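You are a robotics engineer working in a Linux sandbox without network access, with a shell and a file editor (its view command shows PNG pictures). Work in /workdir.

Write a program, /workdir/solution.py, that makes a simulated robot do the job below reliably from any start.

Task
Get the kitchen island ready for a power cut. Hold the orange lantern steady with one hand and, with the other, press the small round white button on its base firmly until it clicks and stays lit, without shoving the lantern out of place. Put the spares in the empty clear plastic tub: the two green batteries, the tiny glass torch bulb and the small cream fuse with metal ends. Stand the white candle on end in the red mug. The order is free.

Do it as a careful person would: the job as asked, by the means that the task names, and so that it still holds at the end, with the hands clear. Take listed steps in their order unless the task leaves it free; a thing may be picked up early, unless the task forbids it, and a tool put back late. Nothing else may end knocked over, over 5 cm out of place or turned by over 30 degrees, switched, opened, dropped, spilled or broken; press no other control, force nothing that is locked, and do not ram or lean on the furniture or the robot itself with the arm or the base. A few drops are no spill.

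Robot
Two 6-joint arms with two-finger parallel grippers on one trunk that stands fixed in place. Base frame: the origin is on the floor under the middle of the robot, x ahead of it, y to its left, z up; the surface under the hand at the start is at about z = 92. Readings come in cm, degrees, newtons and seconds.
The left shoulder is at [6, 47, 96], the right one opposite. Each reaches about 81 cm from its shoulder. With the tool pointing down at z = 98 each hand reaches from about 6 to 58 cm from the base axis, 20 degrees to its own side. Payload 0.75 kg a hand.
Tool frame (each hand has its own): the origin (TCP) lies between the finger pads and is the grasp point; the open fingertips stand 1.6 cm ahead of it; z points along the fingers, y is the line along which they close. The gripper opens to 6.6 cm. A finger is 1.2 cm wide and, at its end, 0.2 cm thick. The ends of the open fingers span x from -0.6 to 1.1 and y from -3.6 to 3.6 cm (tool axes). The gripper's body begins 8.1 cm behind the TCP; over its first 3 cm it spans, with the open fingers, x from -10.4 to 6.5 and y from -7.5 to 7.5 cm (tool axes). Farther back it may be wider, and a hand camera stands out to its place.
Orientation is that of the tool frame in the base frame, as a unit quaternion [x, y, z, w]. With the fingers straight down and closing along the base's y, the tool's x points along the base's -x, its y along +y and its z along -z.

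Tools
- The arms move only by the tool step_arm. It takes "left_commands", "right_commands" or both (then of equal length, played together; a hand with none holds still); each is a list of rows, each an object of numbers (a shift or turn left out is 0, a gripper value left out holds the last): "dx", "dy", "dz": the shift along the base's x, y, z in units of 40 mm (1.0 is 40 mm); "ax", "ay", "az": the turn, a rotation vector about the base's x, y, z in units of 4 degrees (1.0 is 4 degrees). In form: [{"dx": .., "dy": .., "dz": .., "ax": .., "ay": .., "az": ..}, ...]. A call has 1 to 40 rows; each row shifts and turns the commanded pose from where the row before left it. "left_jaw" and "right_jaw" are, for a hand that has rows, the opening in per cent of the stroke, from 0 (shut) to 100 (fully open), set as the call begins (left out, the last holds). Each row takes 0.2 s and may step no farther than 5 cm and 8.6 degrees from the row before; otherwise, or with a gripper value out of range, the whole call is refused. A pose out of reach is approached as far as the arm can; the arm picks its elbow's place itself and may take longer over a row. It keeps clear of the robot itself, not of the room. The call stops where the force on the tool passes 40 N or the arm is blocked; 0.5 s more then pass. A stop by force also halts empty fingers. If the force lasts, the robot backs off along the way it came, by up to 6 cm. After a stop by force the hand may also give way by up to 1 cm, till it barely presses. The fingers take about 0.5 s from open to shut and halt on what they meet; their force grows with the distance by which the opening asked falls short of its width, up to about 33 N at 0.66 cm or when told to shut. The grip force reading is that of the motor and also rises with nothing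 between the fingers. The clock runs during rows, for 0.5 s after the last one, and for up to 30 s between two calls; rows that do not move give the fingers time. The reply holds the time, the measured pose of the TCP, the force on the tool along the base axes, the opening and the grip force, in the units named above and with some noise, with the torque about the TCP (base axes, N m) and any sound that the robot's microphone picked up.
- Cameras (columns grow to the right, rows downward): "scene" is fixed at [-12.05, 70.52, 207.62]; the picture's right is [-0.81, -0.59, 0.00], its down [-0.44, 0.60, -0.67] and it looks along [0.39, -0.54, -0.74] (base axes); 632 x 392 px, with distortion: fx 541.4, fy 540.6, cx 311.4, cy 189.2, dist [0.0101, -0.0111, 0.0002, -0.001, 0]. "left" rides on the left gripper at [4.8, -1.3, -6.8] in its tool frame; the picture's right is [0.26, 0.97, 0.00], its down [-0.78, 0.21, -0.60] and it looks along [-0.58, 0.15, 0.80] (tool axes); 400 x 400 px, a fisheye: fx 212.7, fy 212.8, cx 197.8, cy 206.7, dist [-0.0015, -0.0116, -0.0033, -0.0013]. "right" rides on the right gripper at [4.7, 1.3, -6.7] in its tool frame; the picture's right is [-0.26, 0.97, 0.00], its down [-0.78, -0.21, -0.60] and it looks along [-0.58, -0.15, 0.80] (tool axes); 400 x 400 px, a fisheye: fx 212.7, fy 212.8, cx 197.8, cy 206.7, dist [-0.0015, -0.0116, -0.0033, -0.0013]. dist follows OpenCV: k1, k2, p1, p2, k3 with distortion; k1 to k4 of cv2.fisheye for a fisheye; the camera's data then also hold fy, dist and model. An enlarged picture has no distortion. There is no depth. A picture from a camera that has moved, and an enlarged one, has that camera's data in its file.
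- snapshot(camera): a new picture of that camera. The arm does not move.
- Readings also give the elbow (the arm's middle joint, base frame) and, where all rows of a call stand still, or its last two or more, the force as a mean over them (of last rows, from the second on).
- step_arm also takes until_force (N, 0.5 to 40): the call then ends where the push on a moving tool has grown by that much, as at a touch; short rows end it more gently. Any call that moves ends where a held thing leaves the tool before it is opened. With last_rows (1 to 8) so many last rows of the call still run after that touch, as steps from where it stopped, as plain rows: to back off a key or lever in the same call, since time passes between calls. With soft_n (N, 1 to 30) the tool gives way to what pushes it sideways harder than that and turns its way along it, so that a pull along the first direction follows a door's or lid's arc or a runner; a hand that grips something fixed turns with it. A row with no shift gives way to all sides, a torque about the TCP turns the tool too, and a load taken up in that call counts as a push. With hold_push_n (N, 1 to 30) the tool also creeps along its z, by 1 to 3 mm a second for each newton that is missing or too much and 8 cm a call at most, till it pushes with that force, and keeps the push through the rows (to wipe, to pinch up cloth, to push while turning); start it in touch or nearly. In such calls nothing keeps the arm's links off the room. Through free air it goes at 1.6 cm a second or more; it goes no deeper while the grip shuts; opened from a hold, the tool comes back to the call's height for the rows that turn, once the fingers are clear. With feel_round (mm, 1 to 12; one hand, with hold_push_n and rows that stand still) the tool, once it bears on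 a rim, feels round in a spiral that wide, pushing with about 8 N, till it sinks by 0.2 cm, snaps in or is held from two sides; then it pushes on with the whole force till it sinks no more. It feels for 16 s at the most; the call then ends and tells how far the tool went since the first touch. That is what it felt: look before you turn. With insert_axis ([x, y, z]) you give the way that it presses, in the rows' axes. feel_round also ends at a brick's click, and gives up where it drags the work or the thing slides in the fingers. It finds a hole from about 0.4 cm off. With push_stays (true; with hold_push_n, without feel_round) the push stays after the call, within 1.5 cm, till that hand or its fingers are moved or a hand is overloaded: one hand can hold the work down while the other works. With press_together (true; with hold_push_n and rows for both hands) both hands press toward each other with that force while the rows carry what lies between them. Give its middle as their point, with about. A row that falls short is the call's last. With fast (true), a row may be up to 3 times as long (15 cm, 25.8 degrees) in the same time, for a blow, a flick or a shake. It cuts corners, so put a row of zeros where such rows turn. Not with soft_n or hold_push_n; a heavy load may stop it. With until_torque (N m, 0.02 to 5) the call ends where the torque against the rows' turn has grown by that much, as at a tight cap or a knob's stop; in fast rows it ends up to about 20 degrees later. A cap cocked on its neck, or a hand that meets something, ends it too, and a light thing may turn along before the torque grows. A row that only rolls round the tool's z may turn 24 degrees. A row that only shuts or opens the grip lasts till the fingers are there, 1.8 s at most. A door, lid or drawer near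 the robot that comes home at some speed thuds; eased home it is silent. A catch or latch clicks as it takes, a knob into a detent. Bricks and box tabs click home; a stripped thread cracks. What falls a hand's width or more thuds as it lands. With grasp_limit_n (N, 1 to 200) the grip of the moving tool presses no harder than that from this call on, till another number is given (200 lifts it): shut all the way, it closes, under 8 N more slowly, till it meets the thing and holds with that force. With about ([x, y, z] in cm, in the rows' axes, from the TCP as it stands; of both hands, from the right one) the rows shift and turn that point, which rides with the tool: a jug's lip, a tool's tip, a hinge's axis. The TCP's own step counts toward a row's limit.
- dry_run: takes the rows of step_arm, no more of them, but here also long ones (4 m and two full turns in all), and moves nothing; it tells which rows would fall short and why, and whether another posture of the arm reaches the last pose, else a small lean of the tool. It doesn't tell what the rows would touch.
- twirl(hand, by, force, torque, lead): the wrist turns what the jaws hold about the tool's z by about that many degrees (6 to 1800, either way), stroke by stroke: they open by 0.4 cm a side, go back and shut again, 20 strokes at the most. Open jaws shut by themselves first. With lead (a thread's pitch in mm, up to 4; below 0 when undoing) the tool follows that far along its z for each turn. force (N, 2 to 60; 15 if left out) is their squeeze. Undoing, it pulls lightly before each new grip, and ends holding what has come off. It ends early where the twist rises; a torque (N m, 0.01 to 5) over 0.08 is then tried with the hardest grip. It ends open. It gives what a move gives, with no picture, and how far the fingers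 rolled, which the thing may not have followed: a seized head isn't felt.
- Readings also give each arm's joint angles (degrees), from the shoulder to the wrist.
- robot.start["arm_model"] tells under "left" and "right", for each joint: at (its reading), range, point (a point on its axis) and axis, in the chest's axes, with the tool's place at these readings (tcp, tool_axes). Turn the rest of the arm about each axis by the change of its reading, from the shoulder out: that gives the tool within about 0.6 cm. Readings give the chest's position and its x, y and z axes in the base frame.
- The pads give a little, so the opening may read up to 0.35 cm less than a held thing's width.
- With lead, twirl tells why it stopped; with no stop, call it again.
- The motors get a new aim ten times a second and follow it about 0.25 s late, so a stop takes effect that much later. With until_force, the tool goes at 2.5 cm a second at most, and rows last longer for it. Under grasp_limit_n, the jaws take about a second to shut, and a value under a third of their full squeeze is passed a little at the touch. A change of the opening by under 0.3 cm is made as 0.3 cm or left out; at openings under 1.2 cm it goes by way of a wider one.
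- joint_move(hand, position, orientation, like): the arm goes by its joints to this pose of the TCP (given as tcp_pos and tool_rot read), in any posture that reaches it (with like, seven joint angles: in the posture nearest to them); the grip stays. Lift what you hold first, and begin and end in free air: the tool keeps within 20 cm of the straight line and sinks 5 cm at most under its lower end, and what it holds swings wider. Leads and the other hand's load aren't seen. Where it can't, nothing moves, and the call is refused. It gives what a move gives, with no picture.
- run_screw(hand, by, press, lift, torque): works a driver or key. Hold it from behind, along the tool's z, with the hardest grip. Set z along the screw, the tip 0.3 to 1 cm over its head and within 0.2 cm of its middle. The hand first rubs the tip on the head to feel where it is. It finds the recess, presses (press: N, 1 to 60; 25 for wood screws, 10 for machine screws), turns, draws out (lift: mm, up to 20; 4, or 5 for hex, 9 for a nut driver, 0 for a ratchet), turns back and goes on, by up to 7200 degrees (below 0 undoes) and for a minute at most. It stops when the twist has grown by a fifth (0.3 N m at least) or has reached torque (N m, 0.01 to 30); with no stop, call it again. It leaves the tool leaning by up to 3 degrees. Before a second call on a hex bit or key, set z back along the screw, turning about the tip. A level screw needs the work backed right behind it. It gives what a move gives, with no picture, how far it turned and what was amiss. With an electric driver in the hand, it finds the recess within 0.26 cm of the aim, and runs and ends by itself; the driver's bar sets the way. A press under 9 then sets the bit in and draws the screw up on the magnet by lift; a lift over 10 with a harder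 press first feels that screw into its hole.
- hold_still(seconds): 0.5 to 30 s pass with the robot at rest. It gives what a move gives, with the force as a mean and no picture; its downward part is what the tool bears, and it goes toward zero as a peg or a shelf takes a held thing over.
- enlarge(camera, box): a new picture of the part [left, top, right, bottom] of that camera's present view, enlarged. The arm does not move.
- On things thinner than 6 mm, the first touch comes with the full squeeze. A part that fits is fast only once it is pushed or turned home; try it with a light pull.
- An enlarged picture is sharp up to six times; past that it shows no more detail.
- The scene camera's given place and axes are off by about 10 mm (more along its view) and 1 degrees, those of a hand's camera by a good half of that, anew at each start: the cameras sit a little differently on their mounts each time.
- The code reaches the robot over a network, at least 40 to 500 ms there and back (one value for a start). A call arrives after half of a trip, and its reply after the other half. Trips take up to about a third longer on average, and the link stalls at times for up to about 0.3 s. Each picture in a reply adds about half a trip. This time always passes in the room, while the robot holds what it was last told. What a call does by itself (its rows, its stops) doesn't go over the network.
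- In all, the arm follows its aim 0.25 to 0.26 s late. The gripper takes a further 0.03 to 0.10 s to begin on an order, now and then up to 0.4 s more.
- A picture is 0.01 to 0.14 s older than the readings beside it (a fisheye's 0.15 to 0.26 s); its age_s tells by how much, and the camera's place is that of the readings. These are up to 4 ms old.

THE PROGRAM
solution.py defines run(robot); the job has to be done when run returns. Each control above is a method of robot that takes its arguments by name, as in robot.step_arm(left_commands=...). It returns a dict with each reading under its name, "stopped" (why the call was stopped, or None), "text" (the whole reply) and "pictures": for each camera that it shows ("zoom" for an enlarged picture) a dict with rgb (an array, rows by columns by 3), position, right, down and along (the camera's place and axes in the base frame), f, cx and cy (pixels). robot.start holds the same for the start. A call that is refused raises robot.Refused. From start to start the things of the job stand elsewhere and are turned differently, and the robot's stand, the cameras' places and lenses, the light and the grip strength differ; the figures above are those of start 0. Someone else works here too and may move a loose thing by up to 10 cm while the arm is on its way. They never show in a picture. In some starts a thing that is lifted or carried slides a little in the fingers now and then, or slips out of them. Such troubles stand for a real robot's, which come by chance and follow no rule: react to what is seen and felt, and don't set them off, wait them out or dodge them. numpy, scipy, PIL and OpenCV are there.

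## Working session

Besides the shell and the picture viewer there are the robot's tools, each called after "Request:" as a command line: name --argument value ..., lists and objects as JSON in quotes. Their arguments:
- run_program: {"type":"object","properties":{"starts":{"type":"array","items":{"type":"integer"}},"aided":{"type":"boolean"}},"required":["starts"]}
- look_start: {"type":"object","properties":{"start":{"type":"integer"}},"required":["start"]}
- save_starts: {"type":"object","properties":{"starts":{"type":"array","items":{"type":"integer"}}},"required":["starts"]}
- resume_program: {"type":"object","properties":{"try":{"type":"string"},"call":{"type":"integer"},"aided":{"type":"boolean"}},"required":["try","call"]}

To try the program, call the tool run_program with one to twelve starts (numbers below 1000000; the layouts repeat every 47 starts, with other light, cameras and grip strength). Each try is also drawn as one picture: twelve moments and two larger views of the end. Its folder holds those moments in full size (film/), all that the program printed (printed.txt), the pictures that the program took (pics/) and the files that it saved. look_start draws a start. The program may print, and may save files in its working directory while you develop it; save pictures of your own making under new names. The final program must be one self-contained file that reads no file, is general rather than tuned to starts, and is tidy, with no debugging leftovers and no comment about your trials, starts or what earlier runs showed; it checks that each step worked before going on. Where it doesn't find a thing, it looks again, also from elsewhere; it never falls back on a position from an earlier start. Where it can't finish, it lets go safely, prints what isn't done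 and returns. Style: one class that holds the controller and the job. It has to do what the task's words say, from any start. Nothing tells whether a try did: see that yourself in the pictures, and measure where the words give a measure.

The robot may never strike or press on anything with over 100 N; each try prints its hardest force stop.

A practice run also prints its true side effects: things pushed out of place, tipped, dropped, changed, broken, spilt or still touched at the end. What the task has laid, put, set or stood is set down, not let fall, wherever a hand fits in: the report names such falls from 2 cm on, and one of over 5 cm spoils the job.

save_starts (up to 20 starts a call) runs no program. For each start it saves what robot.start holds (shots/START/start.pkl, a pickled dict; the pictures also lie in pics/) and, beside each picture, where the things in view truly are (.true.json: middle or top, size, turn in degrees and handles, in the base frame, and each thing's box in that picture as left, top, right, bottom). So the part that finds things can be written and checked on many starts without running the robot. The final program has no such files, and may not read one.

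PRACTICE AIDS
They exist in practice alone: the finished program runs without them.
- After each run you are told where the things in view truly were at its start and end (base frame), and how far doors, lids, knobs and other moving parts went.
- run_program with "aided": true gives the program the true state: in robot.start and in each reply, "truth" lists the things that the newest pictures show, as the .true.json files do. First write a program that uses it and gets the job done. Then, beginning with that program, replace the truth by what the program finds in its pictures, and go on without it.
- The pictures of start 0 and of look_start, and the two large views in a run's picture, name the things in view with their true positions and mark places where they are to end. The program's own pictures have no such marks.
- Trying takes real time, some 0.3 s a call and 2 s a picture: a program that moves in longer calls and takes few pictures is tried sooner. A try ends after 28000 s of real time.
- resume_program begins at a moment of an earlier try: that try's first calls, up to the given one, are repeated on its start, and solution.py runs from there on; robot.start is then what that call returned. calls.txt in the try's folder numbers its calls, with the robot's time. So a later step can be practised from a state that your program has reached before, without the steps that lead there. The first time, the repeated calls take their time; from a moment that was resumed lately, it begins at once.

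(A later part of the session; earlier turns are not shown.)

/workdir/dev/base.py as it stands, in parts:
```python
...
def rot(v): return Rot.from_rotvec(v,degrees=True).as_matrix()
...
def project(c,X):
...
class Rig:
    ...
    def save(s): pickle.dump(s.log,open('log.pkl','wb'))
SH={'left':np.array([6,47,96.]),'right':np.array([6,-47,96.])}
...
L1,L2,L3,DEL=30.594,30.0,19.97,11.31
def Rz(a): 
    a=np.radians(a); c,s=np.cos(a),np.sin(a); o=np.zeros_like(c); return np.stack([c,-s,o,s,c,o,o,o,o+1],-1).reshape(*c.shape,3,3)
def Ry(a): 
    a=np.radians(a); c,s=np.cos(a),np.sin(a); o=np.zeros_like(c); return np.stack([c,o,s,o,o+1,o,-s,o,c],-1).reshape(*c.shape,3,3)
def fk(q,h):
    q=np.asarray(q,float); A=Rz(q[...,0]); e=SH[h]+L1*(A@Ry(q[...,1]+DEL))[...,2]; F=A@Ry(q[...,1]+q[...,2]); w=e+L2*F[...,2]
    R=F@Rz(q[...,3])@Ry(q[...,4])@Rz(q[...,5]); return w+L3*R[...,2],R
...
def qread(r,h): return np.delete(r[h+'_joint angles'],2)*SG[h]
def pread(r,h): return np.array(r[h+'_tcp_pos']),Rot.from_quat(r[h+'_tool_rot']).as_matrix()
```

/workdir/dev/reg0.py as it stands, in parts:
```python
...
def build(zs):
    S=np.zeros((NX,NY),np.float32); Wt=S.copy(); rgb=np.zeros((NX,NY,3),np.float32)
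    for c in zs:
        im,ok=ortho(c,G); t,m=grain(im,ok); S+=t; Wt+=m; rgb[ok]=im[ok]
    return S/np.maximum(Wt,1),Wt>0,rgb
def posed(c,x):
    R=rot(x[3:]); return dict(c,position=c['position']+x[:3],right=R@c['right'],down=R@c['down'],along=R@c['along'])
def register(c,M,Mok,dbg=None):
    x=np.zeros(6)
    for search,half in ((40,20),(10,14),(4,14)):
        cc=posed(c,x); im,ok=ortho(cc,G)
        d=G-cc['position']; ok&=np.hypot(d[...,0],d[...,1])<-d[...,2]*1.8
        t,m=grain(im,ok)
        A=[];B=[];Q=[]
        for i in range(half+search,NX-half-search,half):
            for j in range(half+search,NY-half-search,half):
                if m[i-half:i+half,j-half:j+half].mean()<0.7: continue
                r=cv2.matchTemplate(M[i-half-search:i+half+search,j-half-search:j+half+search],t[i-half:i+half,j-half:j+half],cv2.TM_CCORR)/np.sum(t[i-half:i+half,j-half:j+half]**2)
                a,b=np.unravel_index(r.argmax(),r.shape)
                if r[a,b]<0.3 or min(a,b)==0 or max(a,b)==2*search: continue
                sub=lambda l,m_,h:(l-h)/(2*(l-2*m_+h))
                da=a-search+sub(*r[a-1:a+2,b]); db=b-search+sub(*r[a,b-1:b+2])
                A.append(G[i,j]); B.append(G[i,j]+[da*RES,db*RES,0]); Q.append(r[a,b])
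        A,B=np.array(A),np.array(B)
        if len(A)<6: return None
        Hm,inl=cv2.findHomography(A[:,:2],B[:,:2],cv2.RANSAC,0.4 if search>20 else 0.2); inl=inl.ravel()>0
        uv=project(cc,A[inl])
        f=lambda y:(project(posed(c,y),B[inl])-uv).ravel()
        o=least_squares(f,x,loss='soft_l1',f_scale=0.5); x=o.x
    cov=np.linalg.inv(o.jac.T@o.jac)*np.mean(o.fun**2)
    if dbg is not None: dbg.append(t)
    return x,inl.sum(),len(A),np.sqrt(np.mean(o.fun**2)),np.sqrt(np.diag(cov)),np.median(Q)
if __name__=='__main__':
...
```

View /workdir/dev/m.png

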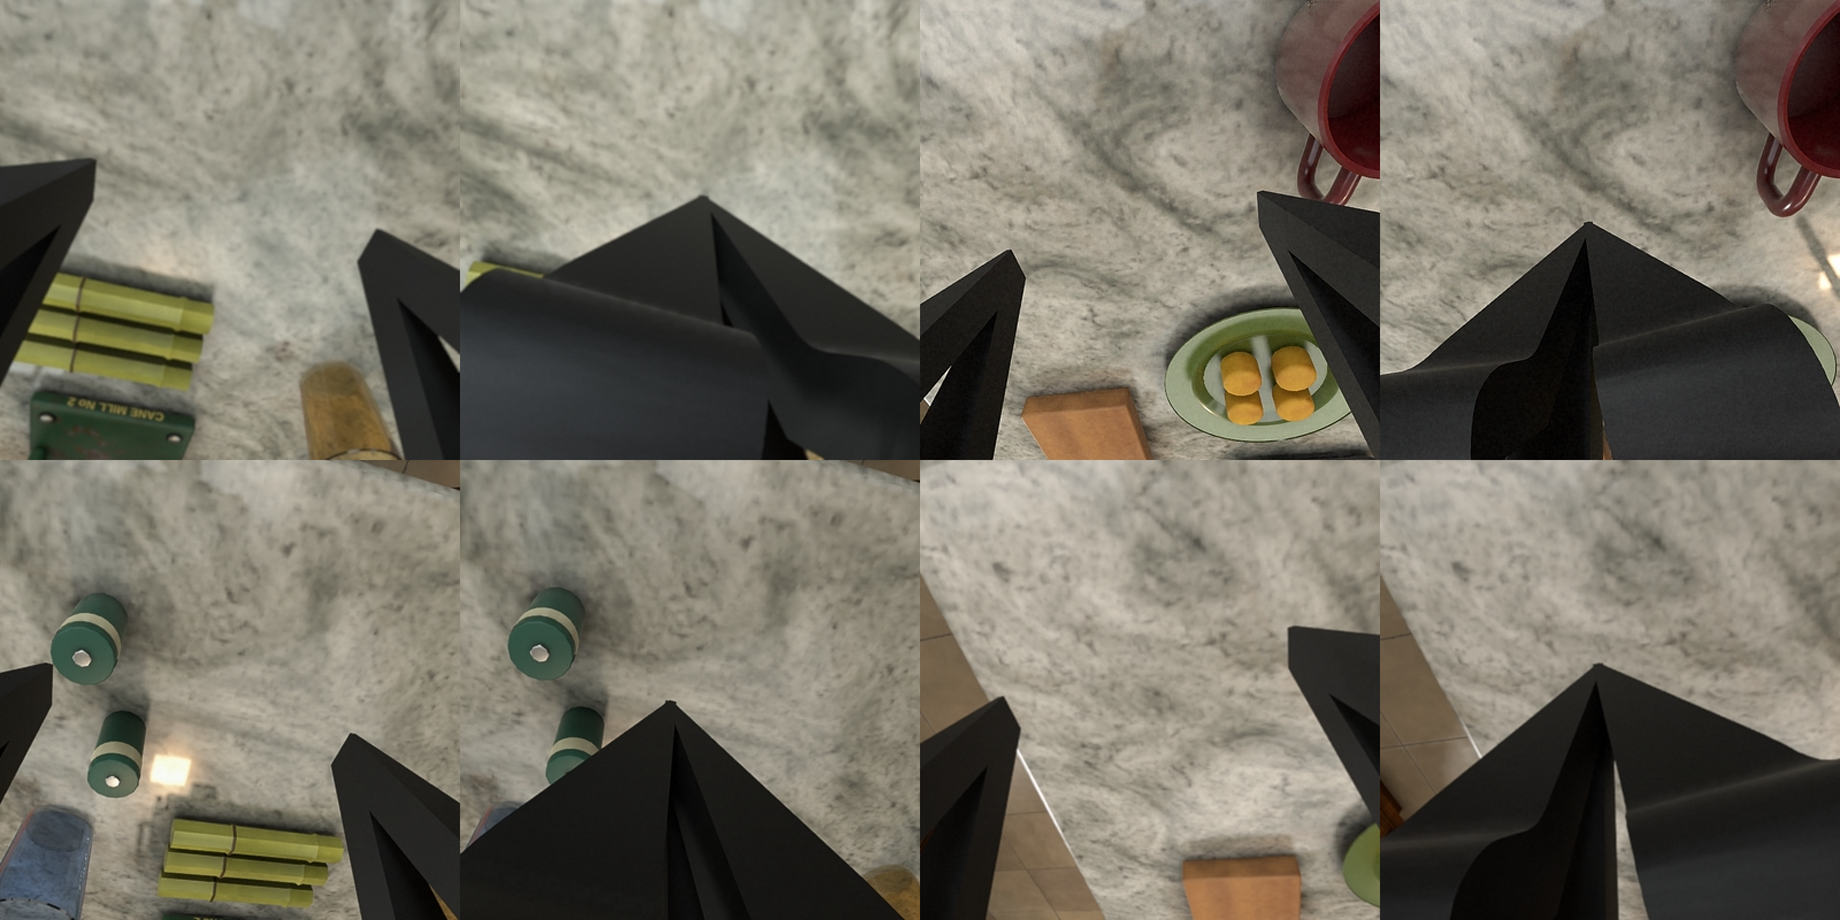

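```bash
cd /workdir; sed -i 's/    return x,inl.sum(),len(A)/    c["_B"],c["_uv"]=B[inl],uv\n    return x,inl.sum(),len(A)/' dev/reg0.py; cat > dev/ba0.py <<'E'
import sys,time,os; sys.path.insert(0,'/workdir/dev')
from reg0 import *
np.set_printoptions(suppress=True,linewidth=200,precision=2)
def load(run):
    f=run+'/fix.pkl'
    if os.path.exists(f): return pickle.load(open(f,'rb'))
    log=pickle.load(open(run+'/log.pkl','rb'))
    Z=[r['pictures']['zoom'] for n,k,r in log if n=='enlarge' and k['camera']=='scene']
    M,Mok,rgb=build(Z); out=[]
    for n,k,r in log:
        for h in ('left','right'):
            if h in r.get('pictures',{}):
                c=r['pictures'][h]; o=register(c,M,Mok); st=r.get('_last',r)
                if o is None or o[1]<25: print(h,'fail'); continue
                i=np.random.permutation(len(c['_B']))[:50]
                out.append(dict(h=h,c={a:b for a,b in c.items() if a!='rgb'},x=o[0],B=c['_B'][i],uv=c['_uv'][i],q=qread(st,h),pose=pread(st,h),n=o[1]))
    sc={a:b for a,b in log[0][2]['pictures']['scene'].items() if a!='rgb'}
    pickle.dump((sc,out),open(f,'wb')); return sc,out
def frames(q,h):
    A=Rz(q[0]); e=SH[h]+L1*(A@Ry(q[1]+DEL))[:,2]; F=A@Ry(q[1]+q[2]); w=e+L2*F[:,2]; F4=F@Rz(q[3]); R=F4@Ry(q[4])@Rz(q[5])
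    return np.array([SH[h],SH[h],e,w,w,w]),np.array([[0,0,1],A[:,1],A[:,1],F[:,2],F4[:,1],R[:,2]]),R
def grav(q,h):
    P,Ax,R=frames(q,h); w=P[3]; e=P[2]
    ms=[(0.8,(SH[h]+e)/2+0.1*(e-SH[h]),1),(0.65,e+0.6*(w-e),2),(0.7,w+10*R[:,2]-1.2*R[:,0],5)]
    return np.array([sum(m*np.cross(p-P[j],[0,0,-.0981])@Ax[j] for m,p,l in ms if l>=j) for j in range(6)])
def model(f,th,mode):
    q=f['q']; h=f['h']; t=grav(q,h)
    dq=th[6:12].copy()
    if 'g' in mode: dq+=th[12:18]*t
    if 's' in mode: dq+=th[18:24]*np.tanh(t/np.array([1,.3,.2,.05,.05,.02]))
    p0,R0=fk(q,h); p1,R1=fk(q+dq,h); pr,Rr=f['pose']; c=f['c']
    off=Rr.T@(c['position']-pr); C=Rr.T@np.stack([c['right'],c['down'],c['along']],1)
    R=R1@R0.T@Rr; p=pr+p1-p0
    return p+R@(off+th[:3]),R@rot(th[3:6])@C
def solve(run,mode):
    sc,F=load(run); n=len(F)
    def res(z,parts=False):
        s=posed(sc,z[:6]); Rs=rot(z[3:6]); out=[z[:6]/1.0]; kin=[]; rp=[]
        for a in range(2): out.append(z[6+24*a:30+24*a]/np.r_[[.5]*3,[.5]*3,[1.5]*6,1,.5,1,2,2,3,[.7]*6])
        for i,f in enumerate(F):
            x=z[54+6*i:60+6*i]; c=posed(f['c'],x)
            d=(f['B']-sc['position'])@Rs.T; B=s['position']+d*((92-s['position'][2])/d[:,2:])
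            rp.append((project(c,B)-f['uv']).ravel())
            a=f['h']=='right'; p,C=model(f,z[6+24*a:30+24*a],mode)
            kin.append(np.r_[c['position']-p,Rot.from_matrix(np.stack([c['right'],c['down'],c['along']],1)@C.T).as_rotvec(degrees=True)])
        if parts: return np.array(kin),np.concatenate(rp)
        return np.concatenate(out+[(np.array(kin)/np.r_[[.1]*3,[.2]*3]).ravel(),np.concatenate(rp)/.4])
    z=np.r_[np.zeros(54),np.concatenate([f['x'] for f in F])]
    o=least_squares(res,z,loss='soft_l1',max_nfev=8); z=o.x; kin,rp=res(z,True)
    print(run,mode,'scene',z[:6],'kin rms',np.sqrt((kin**2).mean(0)),'px',np.sqrt((rp**2).mean()))
    for a in range(2): t=z[6+24*a:30+24*a]; print('  he',t[:6],'off',t[6:12],'g',t[12:18],'s',t[18:])
    return z
if __name__=='__main__':
    for run in sys.argv[1:]:
        for mode in ('','g','gs'): z=solve(run,mode)
        np.save(run+'/z.npy',z)
E
time python3 dev/ba0.py runs/007_start25 & time python3 dev/ba0.py runs/007_start1 > dev/o.txt; wait; cat dev/o.txt
```

```text
left fail
runs/007_start25  scene [ 0.31 -0.74  1.01  0.55  0.36 -0.02] kin rms [0.18 0.26 0.2  0.42 0.42 0.39] px 0.2574263004507781
  he [-0.29 -0.51  0.    0.21 -0.15 -0.56] off [-0.27  0.18 -0.07 -0.61 -0.29 -0.72] g [-0. -0. -0.  0. -0.  0.] s [-0.  0.  0. -0.  0. -0.]
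  he [ 0.68 -0.29 -0.74  0.24  0.62 -1.18] off [ 0.5   0.8  -1.29 -2.91 -0.1  -1.35] g [ 0. -0. -0. -0. -0. -0.] s [-0.  0.  0. -0. -0. -0.]
runs/007_start25 g scene [ 0.33 -0.69  1.02  0.51  0.35  0.02] kin rms [0.15 0.26 0.31 0.48 0.52 0.5 ] px 0.2601171671670971
  he [-0.33 -0.48  0.02  0.22 -0.39 -0.62] off [-0.29  0.18 -0.12 -0.65 -0.49 -0.75] g [-0.   -0.01  0.02  0.   -0.01  0.  ] s [ 0. -0. -0. -0.  0. -0.]
  he [ 0.8  -0.32 -0.77  0.43  0.64 -1.28] off [ 0.27  0.38 -0.28 -2.52  0.35 -1.42] g [-0.    0.3  -0.67  0.02  0.05  0.  ] s [-0. -0.  0. -0. -0. -0.]
runs/007_start25 gs scene [ 0.32 -0.72  1.05  0.56  0.37  0.01] kin rms [0.18 0.24 0.23 0.39 0.34 0.39] px 0.2562958089573516
  he [-0.44 -0.62  0.06  0.19 -0.28 -0.62] off [-0.34  0.12 -0.18 -0.58 -0.28 -0.8 ] g [ 0.   -0.08  0.12  0.07  0.08 -0.  ] s [-0.    0.11 -0.16  0.23 -0.06 -0.04]
  he [ 0.88 -0.21 -0.81  0.05  0.56 -1.25] off [ 0.39  0.61 -0.28 -2.99  0.23 -1.41] g [-0.    0.05 -0.45 -0.09  0.05  0.  ] s [-0.    0.58 -0.26  0.11 -0.12 -0.12]
runs/007_start1  scene [ 0.49 -0.4   0.67  0.3   0.19 -0.1 ] kin rms [1.14 0.24 0.42 1.23 2.31 1.25] px 0.24380337024268628
  he [ 0.21  0.09  0.87 -0.79  0.12  0.66] off [-0.96 -0.03 -0.91  1.99 -0.21  0.72] g [-0. -0. -0.  0.  0.  0.] s [ 0. -0.  0. -0.  0. -0.]
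  he [ 0.18 -0.57  0.09  0.87 -0.14 -0.68] off [ 0.62  0.04 -0.64 -4.16 -0.63 -0.78] g [-0. -0. -0. -0. -0.  0.] s [ 0.  0. -0. -0.  0.  0.]
runs/007_start1 g scene [ 0.42 -0.3   0.54  0.23  0.14 -0.07] kin rms [1.16 0.32 0.42 3.11 2.12 1.37] px 0.25027374612728726
  he [ 0.34  0.18  0.76 -0.77  0.21  0.73] off [-0.7   0.11 -0.04  1.19  0.07  0.78] g [-0.    0.07 -0.16  0.11 -0.07  0.01] s [ 0.  0.  0.  0. -0.  0.]
  he [ 0.22 -0.8   0.02  0.42 -0.11 -0.57] off [ 0.13 -0.02 -0.12 -1.87 -0.14 -0.67] g [-0.    0.13 -0.33  0.06 -0.03 -0.01] s [-0.  0.  0.  0. -0.  0.]
runs/007_start1 gs scene [ 0.42 -0.3   0.54  0.23  0.14 -0.07] kin rms [1.16 0.31 0.42 3.12 2.12 1.34] px 0.25027803666174303
  he [ 0.32  0.19  0.75 -0.77  0.23  0.72] off [-0.71  0.11 -0.04  1.17  0.08  0.76] g [ 0.    0.04 -0.15  0.11 -0.06  0.01] s [ 0.    0.1  -0.04  0.09  0.04  0.17]
  he [ 0.21 -0.79  0.03  0.41 -0.09 -0.56] off [ 0.14 -0.03 -0.1  -1.83 -0.06 -0.65] g [-0.    0.12 -0.29  0.04 -0.02 -0.01] s [-0.   -0.03 -0.1   0.32 -0.18 -0.26]
real	2m13.025s
user	2m9.622s
sys	0m1.499s

real	2m14.884s
user	2m11.403s
sys	0m2.113s
```

```bash
cd /workdir; cat > dev/ba1.py <<'E'
import sys; sys.path.insert(0,'/workdir/dev')
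from ba0 import *
def poses(sc,F,zs):
    s=posed(sc,zs); Rs=rot(zs[3:6]); out=[]
    for f in F:
        d=(f['B']-sc['position'])@Rs.T; B=s['position']+d*((92-s['position'][2])/d[:,2:])
        o=least_squares(lambda x:(project(posed(f['c'],x),B)-f['uv']).ravel(),f['x'],loss='soft_l1',f_scale=.4); out.append(posed(f['c'],o.x))
    return out
for run in sys.argv[1:]:
    sc,F=load(run); zs=np.load(run+'/z.npy')[:6]; C=poses(sc,F,zs)
    for h in ('left','right'):
        for mode in ('','g','gs','gsb'):
            idx=[i for i,f in enumerate(F) if f['h']==h and np.abs(f['x'][3:]).max()<8]
            def kin(th):
                o=[]
                for i in idx:
                    p,R=model(F[i],th,mode); c=C[i]
                    if 'b' in mode: Rb=rot(th[27:30]); p=SH[h]+Rb@(p-SH[h])+th[24:27]; R=Rb@R
                    o.append(np.r_[c['position']-p,Rot.from_matrix(np.stack([c['right'],c['down'],c['along']],1)@R.T).as_rotvec(degrees=True)])
                return np.array(o)
            o=least_squares(lambda th:np.r_[(kin(th)/np.r_[[.1]*3,[.2]*3]).ravel(),th/np.r_[[.5]*3,[.5]*3,[2]*6,1,.5,1,3,3,5,[1.5]*6,[.5]*6]],np.zeros(30),loss='soft_l1'); t=o.x; k=kin(t)
            print(run[-7:],h,mode,len(idx),'rms',np.sqrt((k**2).mean(0)))
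            if mode=='gsb': print('  he',t[:6],'off',t[6:12],'g',t[12:18],'s',t[18:24],'b',t[24:])
    print([(f['h'],np.round(f['x'],1),f['n']) for f in F if np.abs(f['x'][3:]).max()>=8])
E
time python3 dev/ba1.py runs/007_start25 runs/007_start1
```

```text
start25 left  16 rms [0.12 0.22 0.13 0.55 0.27 0.44]
start25 left g 16 rms [0.12 0.23 0.1  0.52 0.25 0.45]
start25 left gs 16 rms [0.12 0.23 0.1  0.5  0.25 0.44]
start25 left gsb 16 rms [0.09 0.14 0.08 0.41 0.26 0.39]
  he [-0.24 -0.41  0.06  0.21 -0.37 -0.  ] off [ 0.23 -0.52 -1.3  -0.52 -1.32 -0.82] g [-0.    0.02  0.68 -0.17 -1.05 -1.33] s [ 0.   -0.29 -0.67  0.2   1.21 -0.12] b [ 0.23 -0.43  0.17 -0.07  0.65  0.02]
start25 right  17 rms [0.16 0.29 0.26 0.45 0.35 0.4 ]
start25 right g 17 rms [0.17 0.29 0.21 0.42 0.38 0.42]
start25 right gs 17 rms [0.18 0.29 0.21 0.42 0.37 0.39]
start25 right gsb 17 rms [0.07 0.06 0.06 0.25 0.19 0.09]
  he [ 0.95  0.12 -0.79 -0.    0.33 -0.09] off [ 1.33  0.18 -0.55 -2.88 -0.12 -1.55] g [-0.   -0.07  0.15  0.26 -0.21 -1.5 ] s [-0.    0.1  -0.3  -0.02 -0.04 -0.13] b [ 0.58 -1.18  0.27 -0.4   0.36  0.07]
[]
_start1 left  16 rms [0.13 0.37 0.24 0.59 0.28 0.3 ]
_start1 left g 16 rms [0.12 0.37 0.21 0.57 0.26 0.32]
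_start1 left gs 16 rms [0.12 0.37 0.2  0.57 0.26 0.32]
_start1 left gsb 16 rms [0.09 0.28 0.15 0.63 0.18 0.21]
  he [ 0.44  0.03  1.23 -0.82  0.02  0.07] off [-0.8   0.56 -0.48  2.44 -0.2   1.55] g [-0.   -0.09  0.18 -0.   -0.09 -1.83] s [-0.    0.31 -0.27  0.09  0.19  0.06] b [ 0.23 -0.33  0.59 -0.23 -0.03 -0.05]
_start1 right  17 rms [0.08 0.12 0.16 0.27 0.25 0.22]
_start1 right g 17 rms [0.08 0.12 0.17 0.27 0.22 0.21]
_start1 right gs 17 rms [0.08 0.12 0.17 0.27 0.21 0.2 ]
_start1 right gsb 17 rms [0.06 0.08 0.07 0.19 0.12 0.11]
  he [ 0.18 -0.37  0.21 -0.08 -0.34 -0.  ] off [ 1.53  0.19 -0.05 -5.96 -1.07 -0.55] g [-0.    0.02 -0.01  0.53 -0.1   1.56] s [-0.    0.1  -0.03 -0.03 -0.09 -0.27] b [-0.14 -0.77  0.48 -0.81 -0.2   0.08]
[('left', array([ 7.4, -0.3,  1.2,  4.7, 10.2, -7.8]), np.int64(29))]
real	1m9.602s
user	1m9.215s
sys	0m0.095s
```

```bash
cd /workdir; cat > dev/stiff.py <<'E'
import sys; sys.path.insert(0,'/workdir/dev')
from ba0 import *
D=[]
for run in ('runs/007_start25','runs/007_start1'):
    log=pickle.load(open(run+'/log.pkl','rb')); prev={}
    for n,k,r in log:
        if '_q' in r:
            h,q=r['_q']; p,R=pread(r,h); qr=qread(r,h); qi=ik(p,R,h,np.sign(qr[4])); P,Ax,_=frames(qi,h)
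            tau=np.array([np.cross(Ax[j],p-P[j])@r[h+'_ft_force']/100+Ax[j]@r[h+'_ft_torque'] for j in range(6)])
            d=q-prev.get(h,q); prev[h]=q
            D.append(np.array([q-qi,tau,d,grav(qi,h),qi-qr,[n=='joint_move']*6]))
    D2=np.array(D); D=[]
    print(run,'ik-read mean',D2[:,4].mean(0),'sd',D2[:,4].std(0))
    for j in range(6):
        A=np.c_[np.radians(D2[:,0,j]),D2[:,3,j],np.ones(len(D2))]; x=np.linalg.lstsq(A,D2[:,1,j],rcond=None)[0]
        s=f'j{j+1} tau=k*lag+g*grav+c {x} res {np.std(A@x-D2[:,1,j]):.2f}'
        for sg in (1,-1):
            m=(D2[:,2,j]*sg>3); A=np.c_[np.ones(m.sum()),D2[m,3,j]]; x=np.linalg.lstsq(A,D2[m,0,j],rcond=None)[0]; s+=f' | dir{sg} lag {D2[m,0,j].mean():.2f}+-{D2[m,0,j].std():.2f} fit {x} res {np.std(A@x-D2[m,0,j]):.2f}'
        print(s)
E
python3 dev/stiff.py; cat > dev/lant.py <<'E'
import sys; sys.path.insert(0,'/workdir/dev')
from ba0 import *
out=[]
for run in ('runs/007_start25','runs/007_start1'):
    log=pickle.load(open(run+'/log.pkl','rb')); zs=np.load(run+'/z.npy')[:6]
    c=posed([r['pictures']['zoom'] for n,k,r in log if n=='enlarge'][8],zs)
    t=[t for t in log[0][2]['truth'] if t['name']=='wind-up lantern'][0]; C=np.array(t['centre']); C[2]=92
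    s=2.5; u,v=project(c,C+[0,0,13]); im=cv2.warpAffine(c['rgb'],np.array([[s,0,400-s*u],[0,s,450-s*v]]),(800,900),flags=cv2.INTER_CUBIC)
    def draw(P,col):
        for a,b in project(c,P): cv2.circle(im,(int(400+s*(a-u)),int(450+s*(b-v))),1,col,-1)
    a=np.linspace(0,2*np.pi,60); ring=lambda r,z:C+np.c_[r*np.cos(a),r*np.sin(a),z+0*a]
    for r,z in((6,0.3),(6,10),(4.3,12),(4.3,19),(5.4,20.5)): draw(ring(r,z),(0,255,255))
    R=Rz(t['yaw']); draw(C+np.array([[x,0,26.2] for x in np.arange(-4,4.1,1)]+[[x,0,z] for x in(-4,4) for z in range(21,26)]+[[np.cos(b),-6.6,4.5+np.sin(b)] for b in a[::4]]+[[x,0,7.8] for x in(6,7,8)]+[[x,0,2.6] for x in(8,9,10,11,12)])@R.T,(0,255,0))
    out.append(im)
cv2.imwrite('dev/m.png',np.hstack(out)[...,::-1])
E
python3 dev/lant.py
```

```text
runs/007_start25 ik-read mean [ 0.01 -0.11  0.14 -0.01 -0.07  0.01] sd [0.05 0.04 0.07 0.07 0.06 0.08]
j1 tau=k*lag+g*grav+c [-79.87   0.     0.18] res 0.82 | dir1 lag 0.19+-0.10 fit [0.19 0.  ] res 0.10 | dir-1 lag -0.20+-0.06 fit [-0.2  0. ] res 0.06
j2 tau=k*lag+g*grav+c [-86.88   0.63  -3.84] res 1.40 | dir1 lag -0.16+-0.08 fit [ 0.03 -0.04] res 0.08 | dir-1 lag -1.68+-0.30 fit [-0.51 -0.32] res 0.11
j3 tau=k*lag+g*grav+c [-365.96   -1.24    2.49] res 1.29 | dir1 lag 0.16+-0.08 fit [0.01 0.05] res 0.08 | dir-1 lag -0.83+-0.20 fit [-0.66 -0.05] res 0.20
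j4 tau=k*lag+g*grav+c [-30.99  -0.66  -0.08] res 0.37 | dir1 lag 0.39+-0.23 fit [ 0.3  -0.63] res 0.12 | dir-1 lag -0.36+-0.24 fit [-0.27 -0.6 ] res 0.12
j5 tau=k*lag+g*grav+c [12.3   1.3  -0.13] res 1.90 | dir1 lag 0.16+-0.21 fit [ 0.32 -0.85] res 0.17 | dir-1 lag -0.41+-0.16 fit [-0.23 -0.72] res 0.12
j6 tau=k*lag+g*grav+c [-3.35 -0.21  0.  ] res 0.03 | dir1 lag 0.37+-0.19 fit [ 0.37 -0.3 ] res 0.19 | dir-1 lag -0.32+-0.16 fit [-0.35 -2.23] res 0.14
runs/007_start1 ik-read mean [ 0.   -0.1   0.13  0.01 -0.07  0.01] sd [0.04 0.05 0.07 0.06 0.08 0.08]
j1 tau=k*lag+g*grav+c [-54.29   0.     0.17] res 0.85 | dir1 lag 0.20+-0.12 fit [0.2 0. ] res 0.12 | dir-1 lag -0.20+-0.06 fit [-0.2  0. ] res 0.06
j2 tau=k*lag+g*grav+c [-77.26   0.43  -2.82] res 1.22 | dir1 lag -0.17+-0.14 fit [ 0.79 -0.19] res 0.11 | dir-1 lag -1.71+-0.33 fit [-0.41 -0.36] res 0.12
j3 tau=k*lag+g*grav+c [-324.65   -1.27    2.2 ] res 1.95 | dir1 lag 0.06+-0.14 fit [-0.11  0.05] res 0.14 | dir-1 lag -0.78+-0.20 fit [ 1.28 -0.62] res 0.14
j4 tau=k*lag+g*grav+c [-12.43  -0.38  -0.08] res 0.36 | dir1 lag 0.29+-0.31 fit [ 0.15 -0.94] res 0.10 | dir-1 lag -0.32+-0.28 fit [-0.24 -0.55] res 0.20
j5 tau=k*lag+g*grav+c [-30.13   0.92  -0.18] res 1.87 | dir1 lag 0.28+-0.18 fit [ 0.32 -0.22] res 0.18 | dir-1 lag -0.45+-0.22 fit [-0.28 -0.67] res 0.19
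j6 tau=k*lag+g*grav+c [-2.82 -0.06  0.  ] res 0.04 | dir1 lag 0.28+-0.20 fit [0.28 0.5 ] res 0.19 | dir-1 lag -0.22+-0.13 fit [-0.24 -1.67] res 0.11
```

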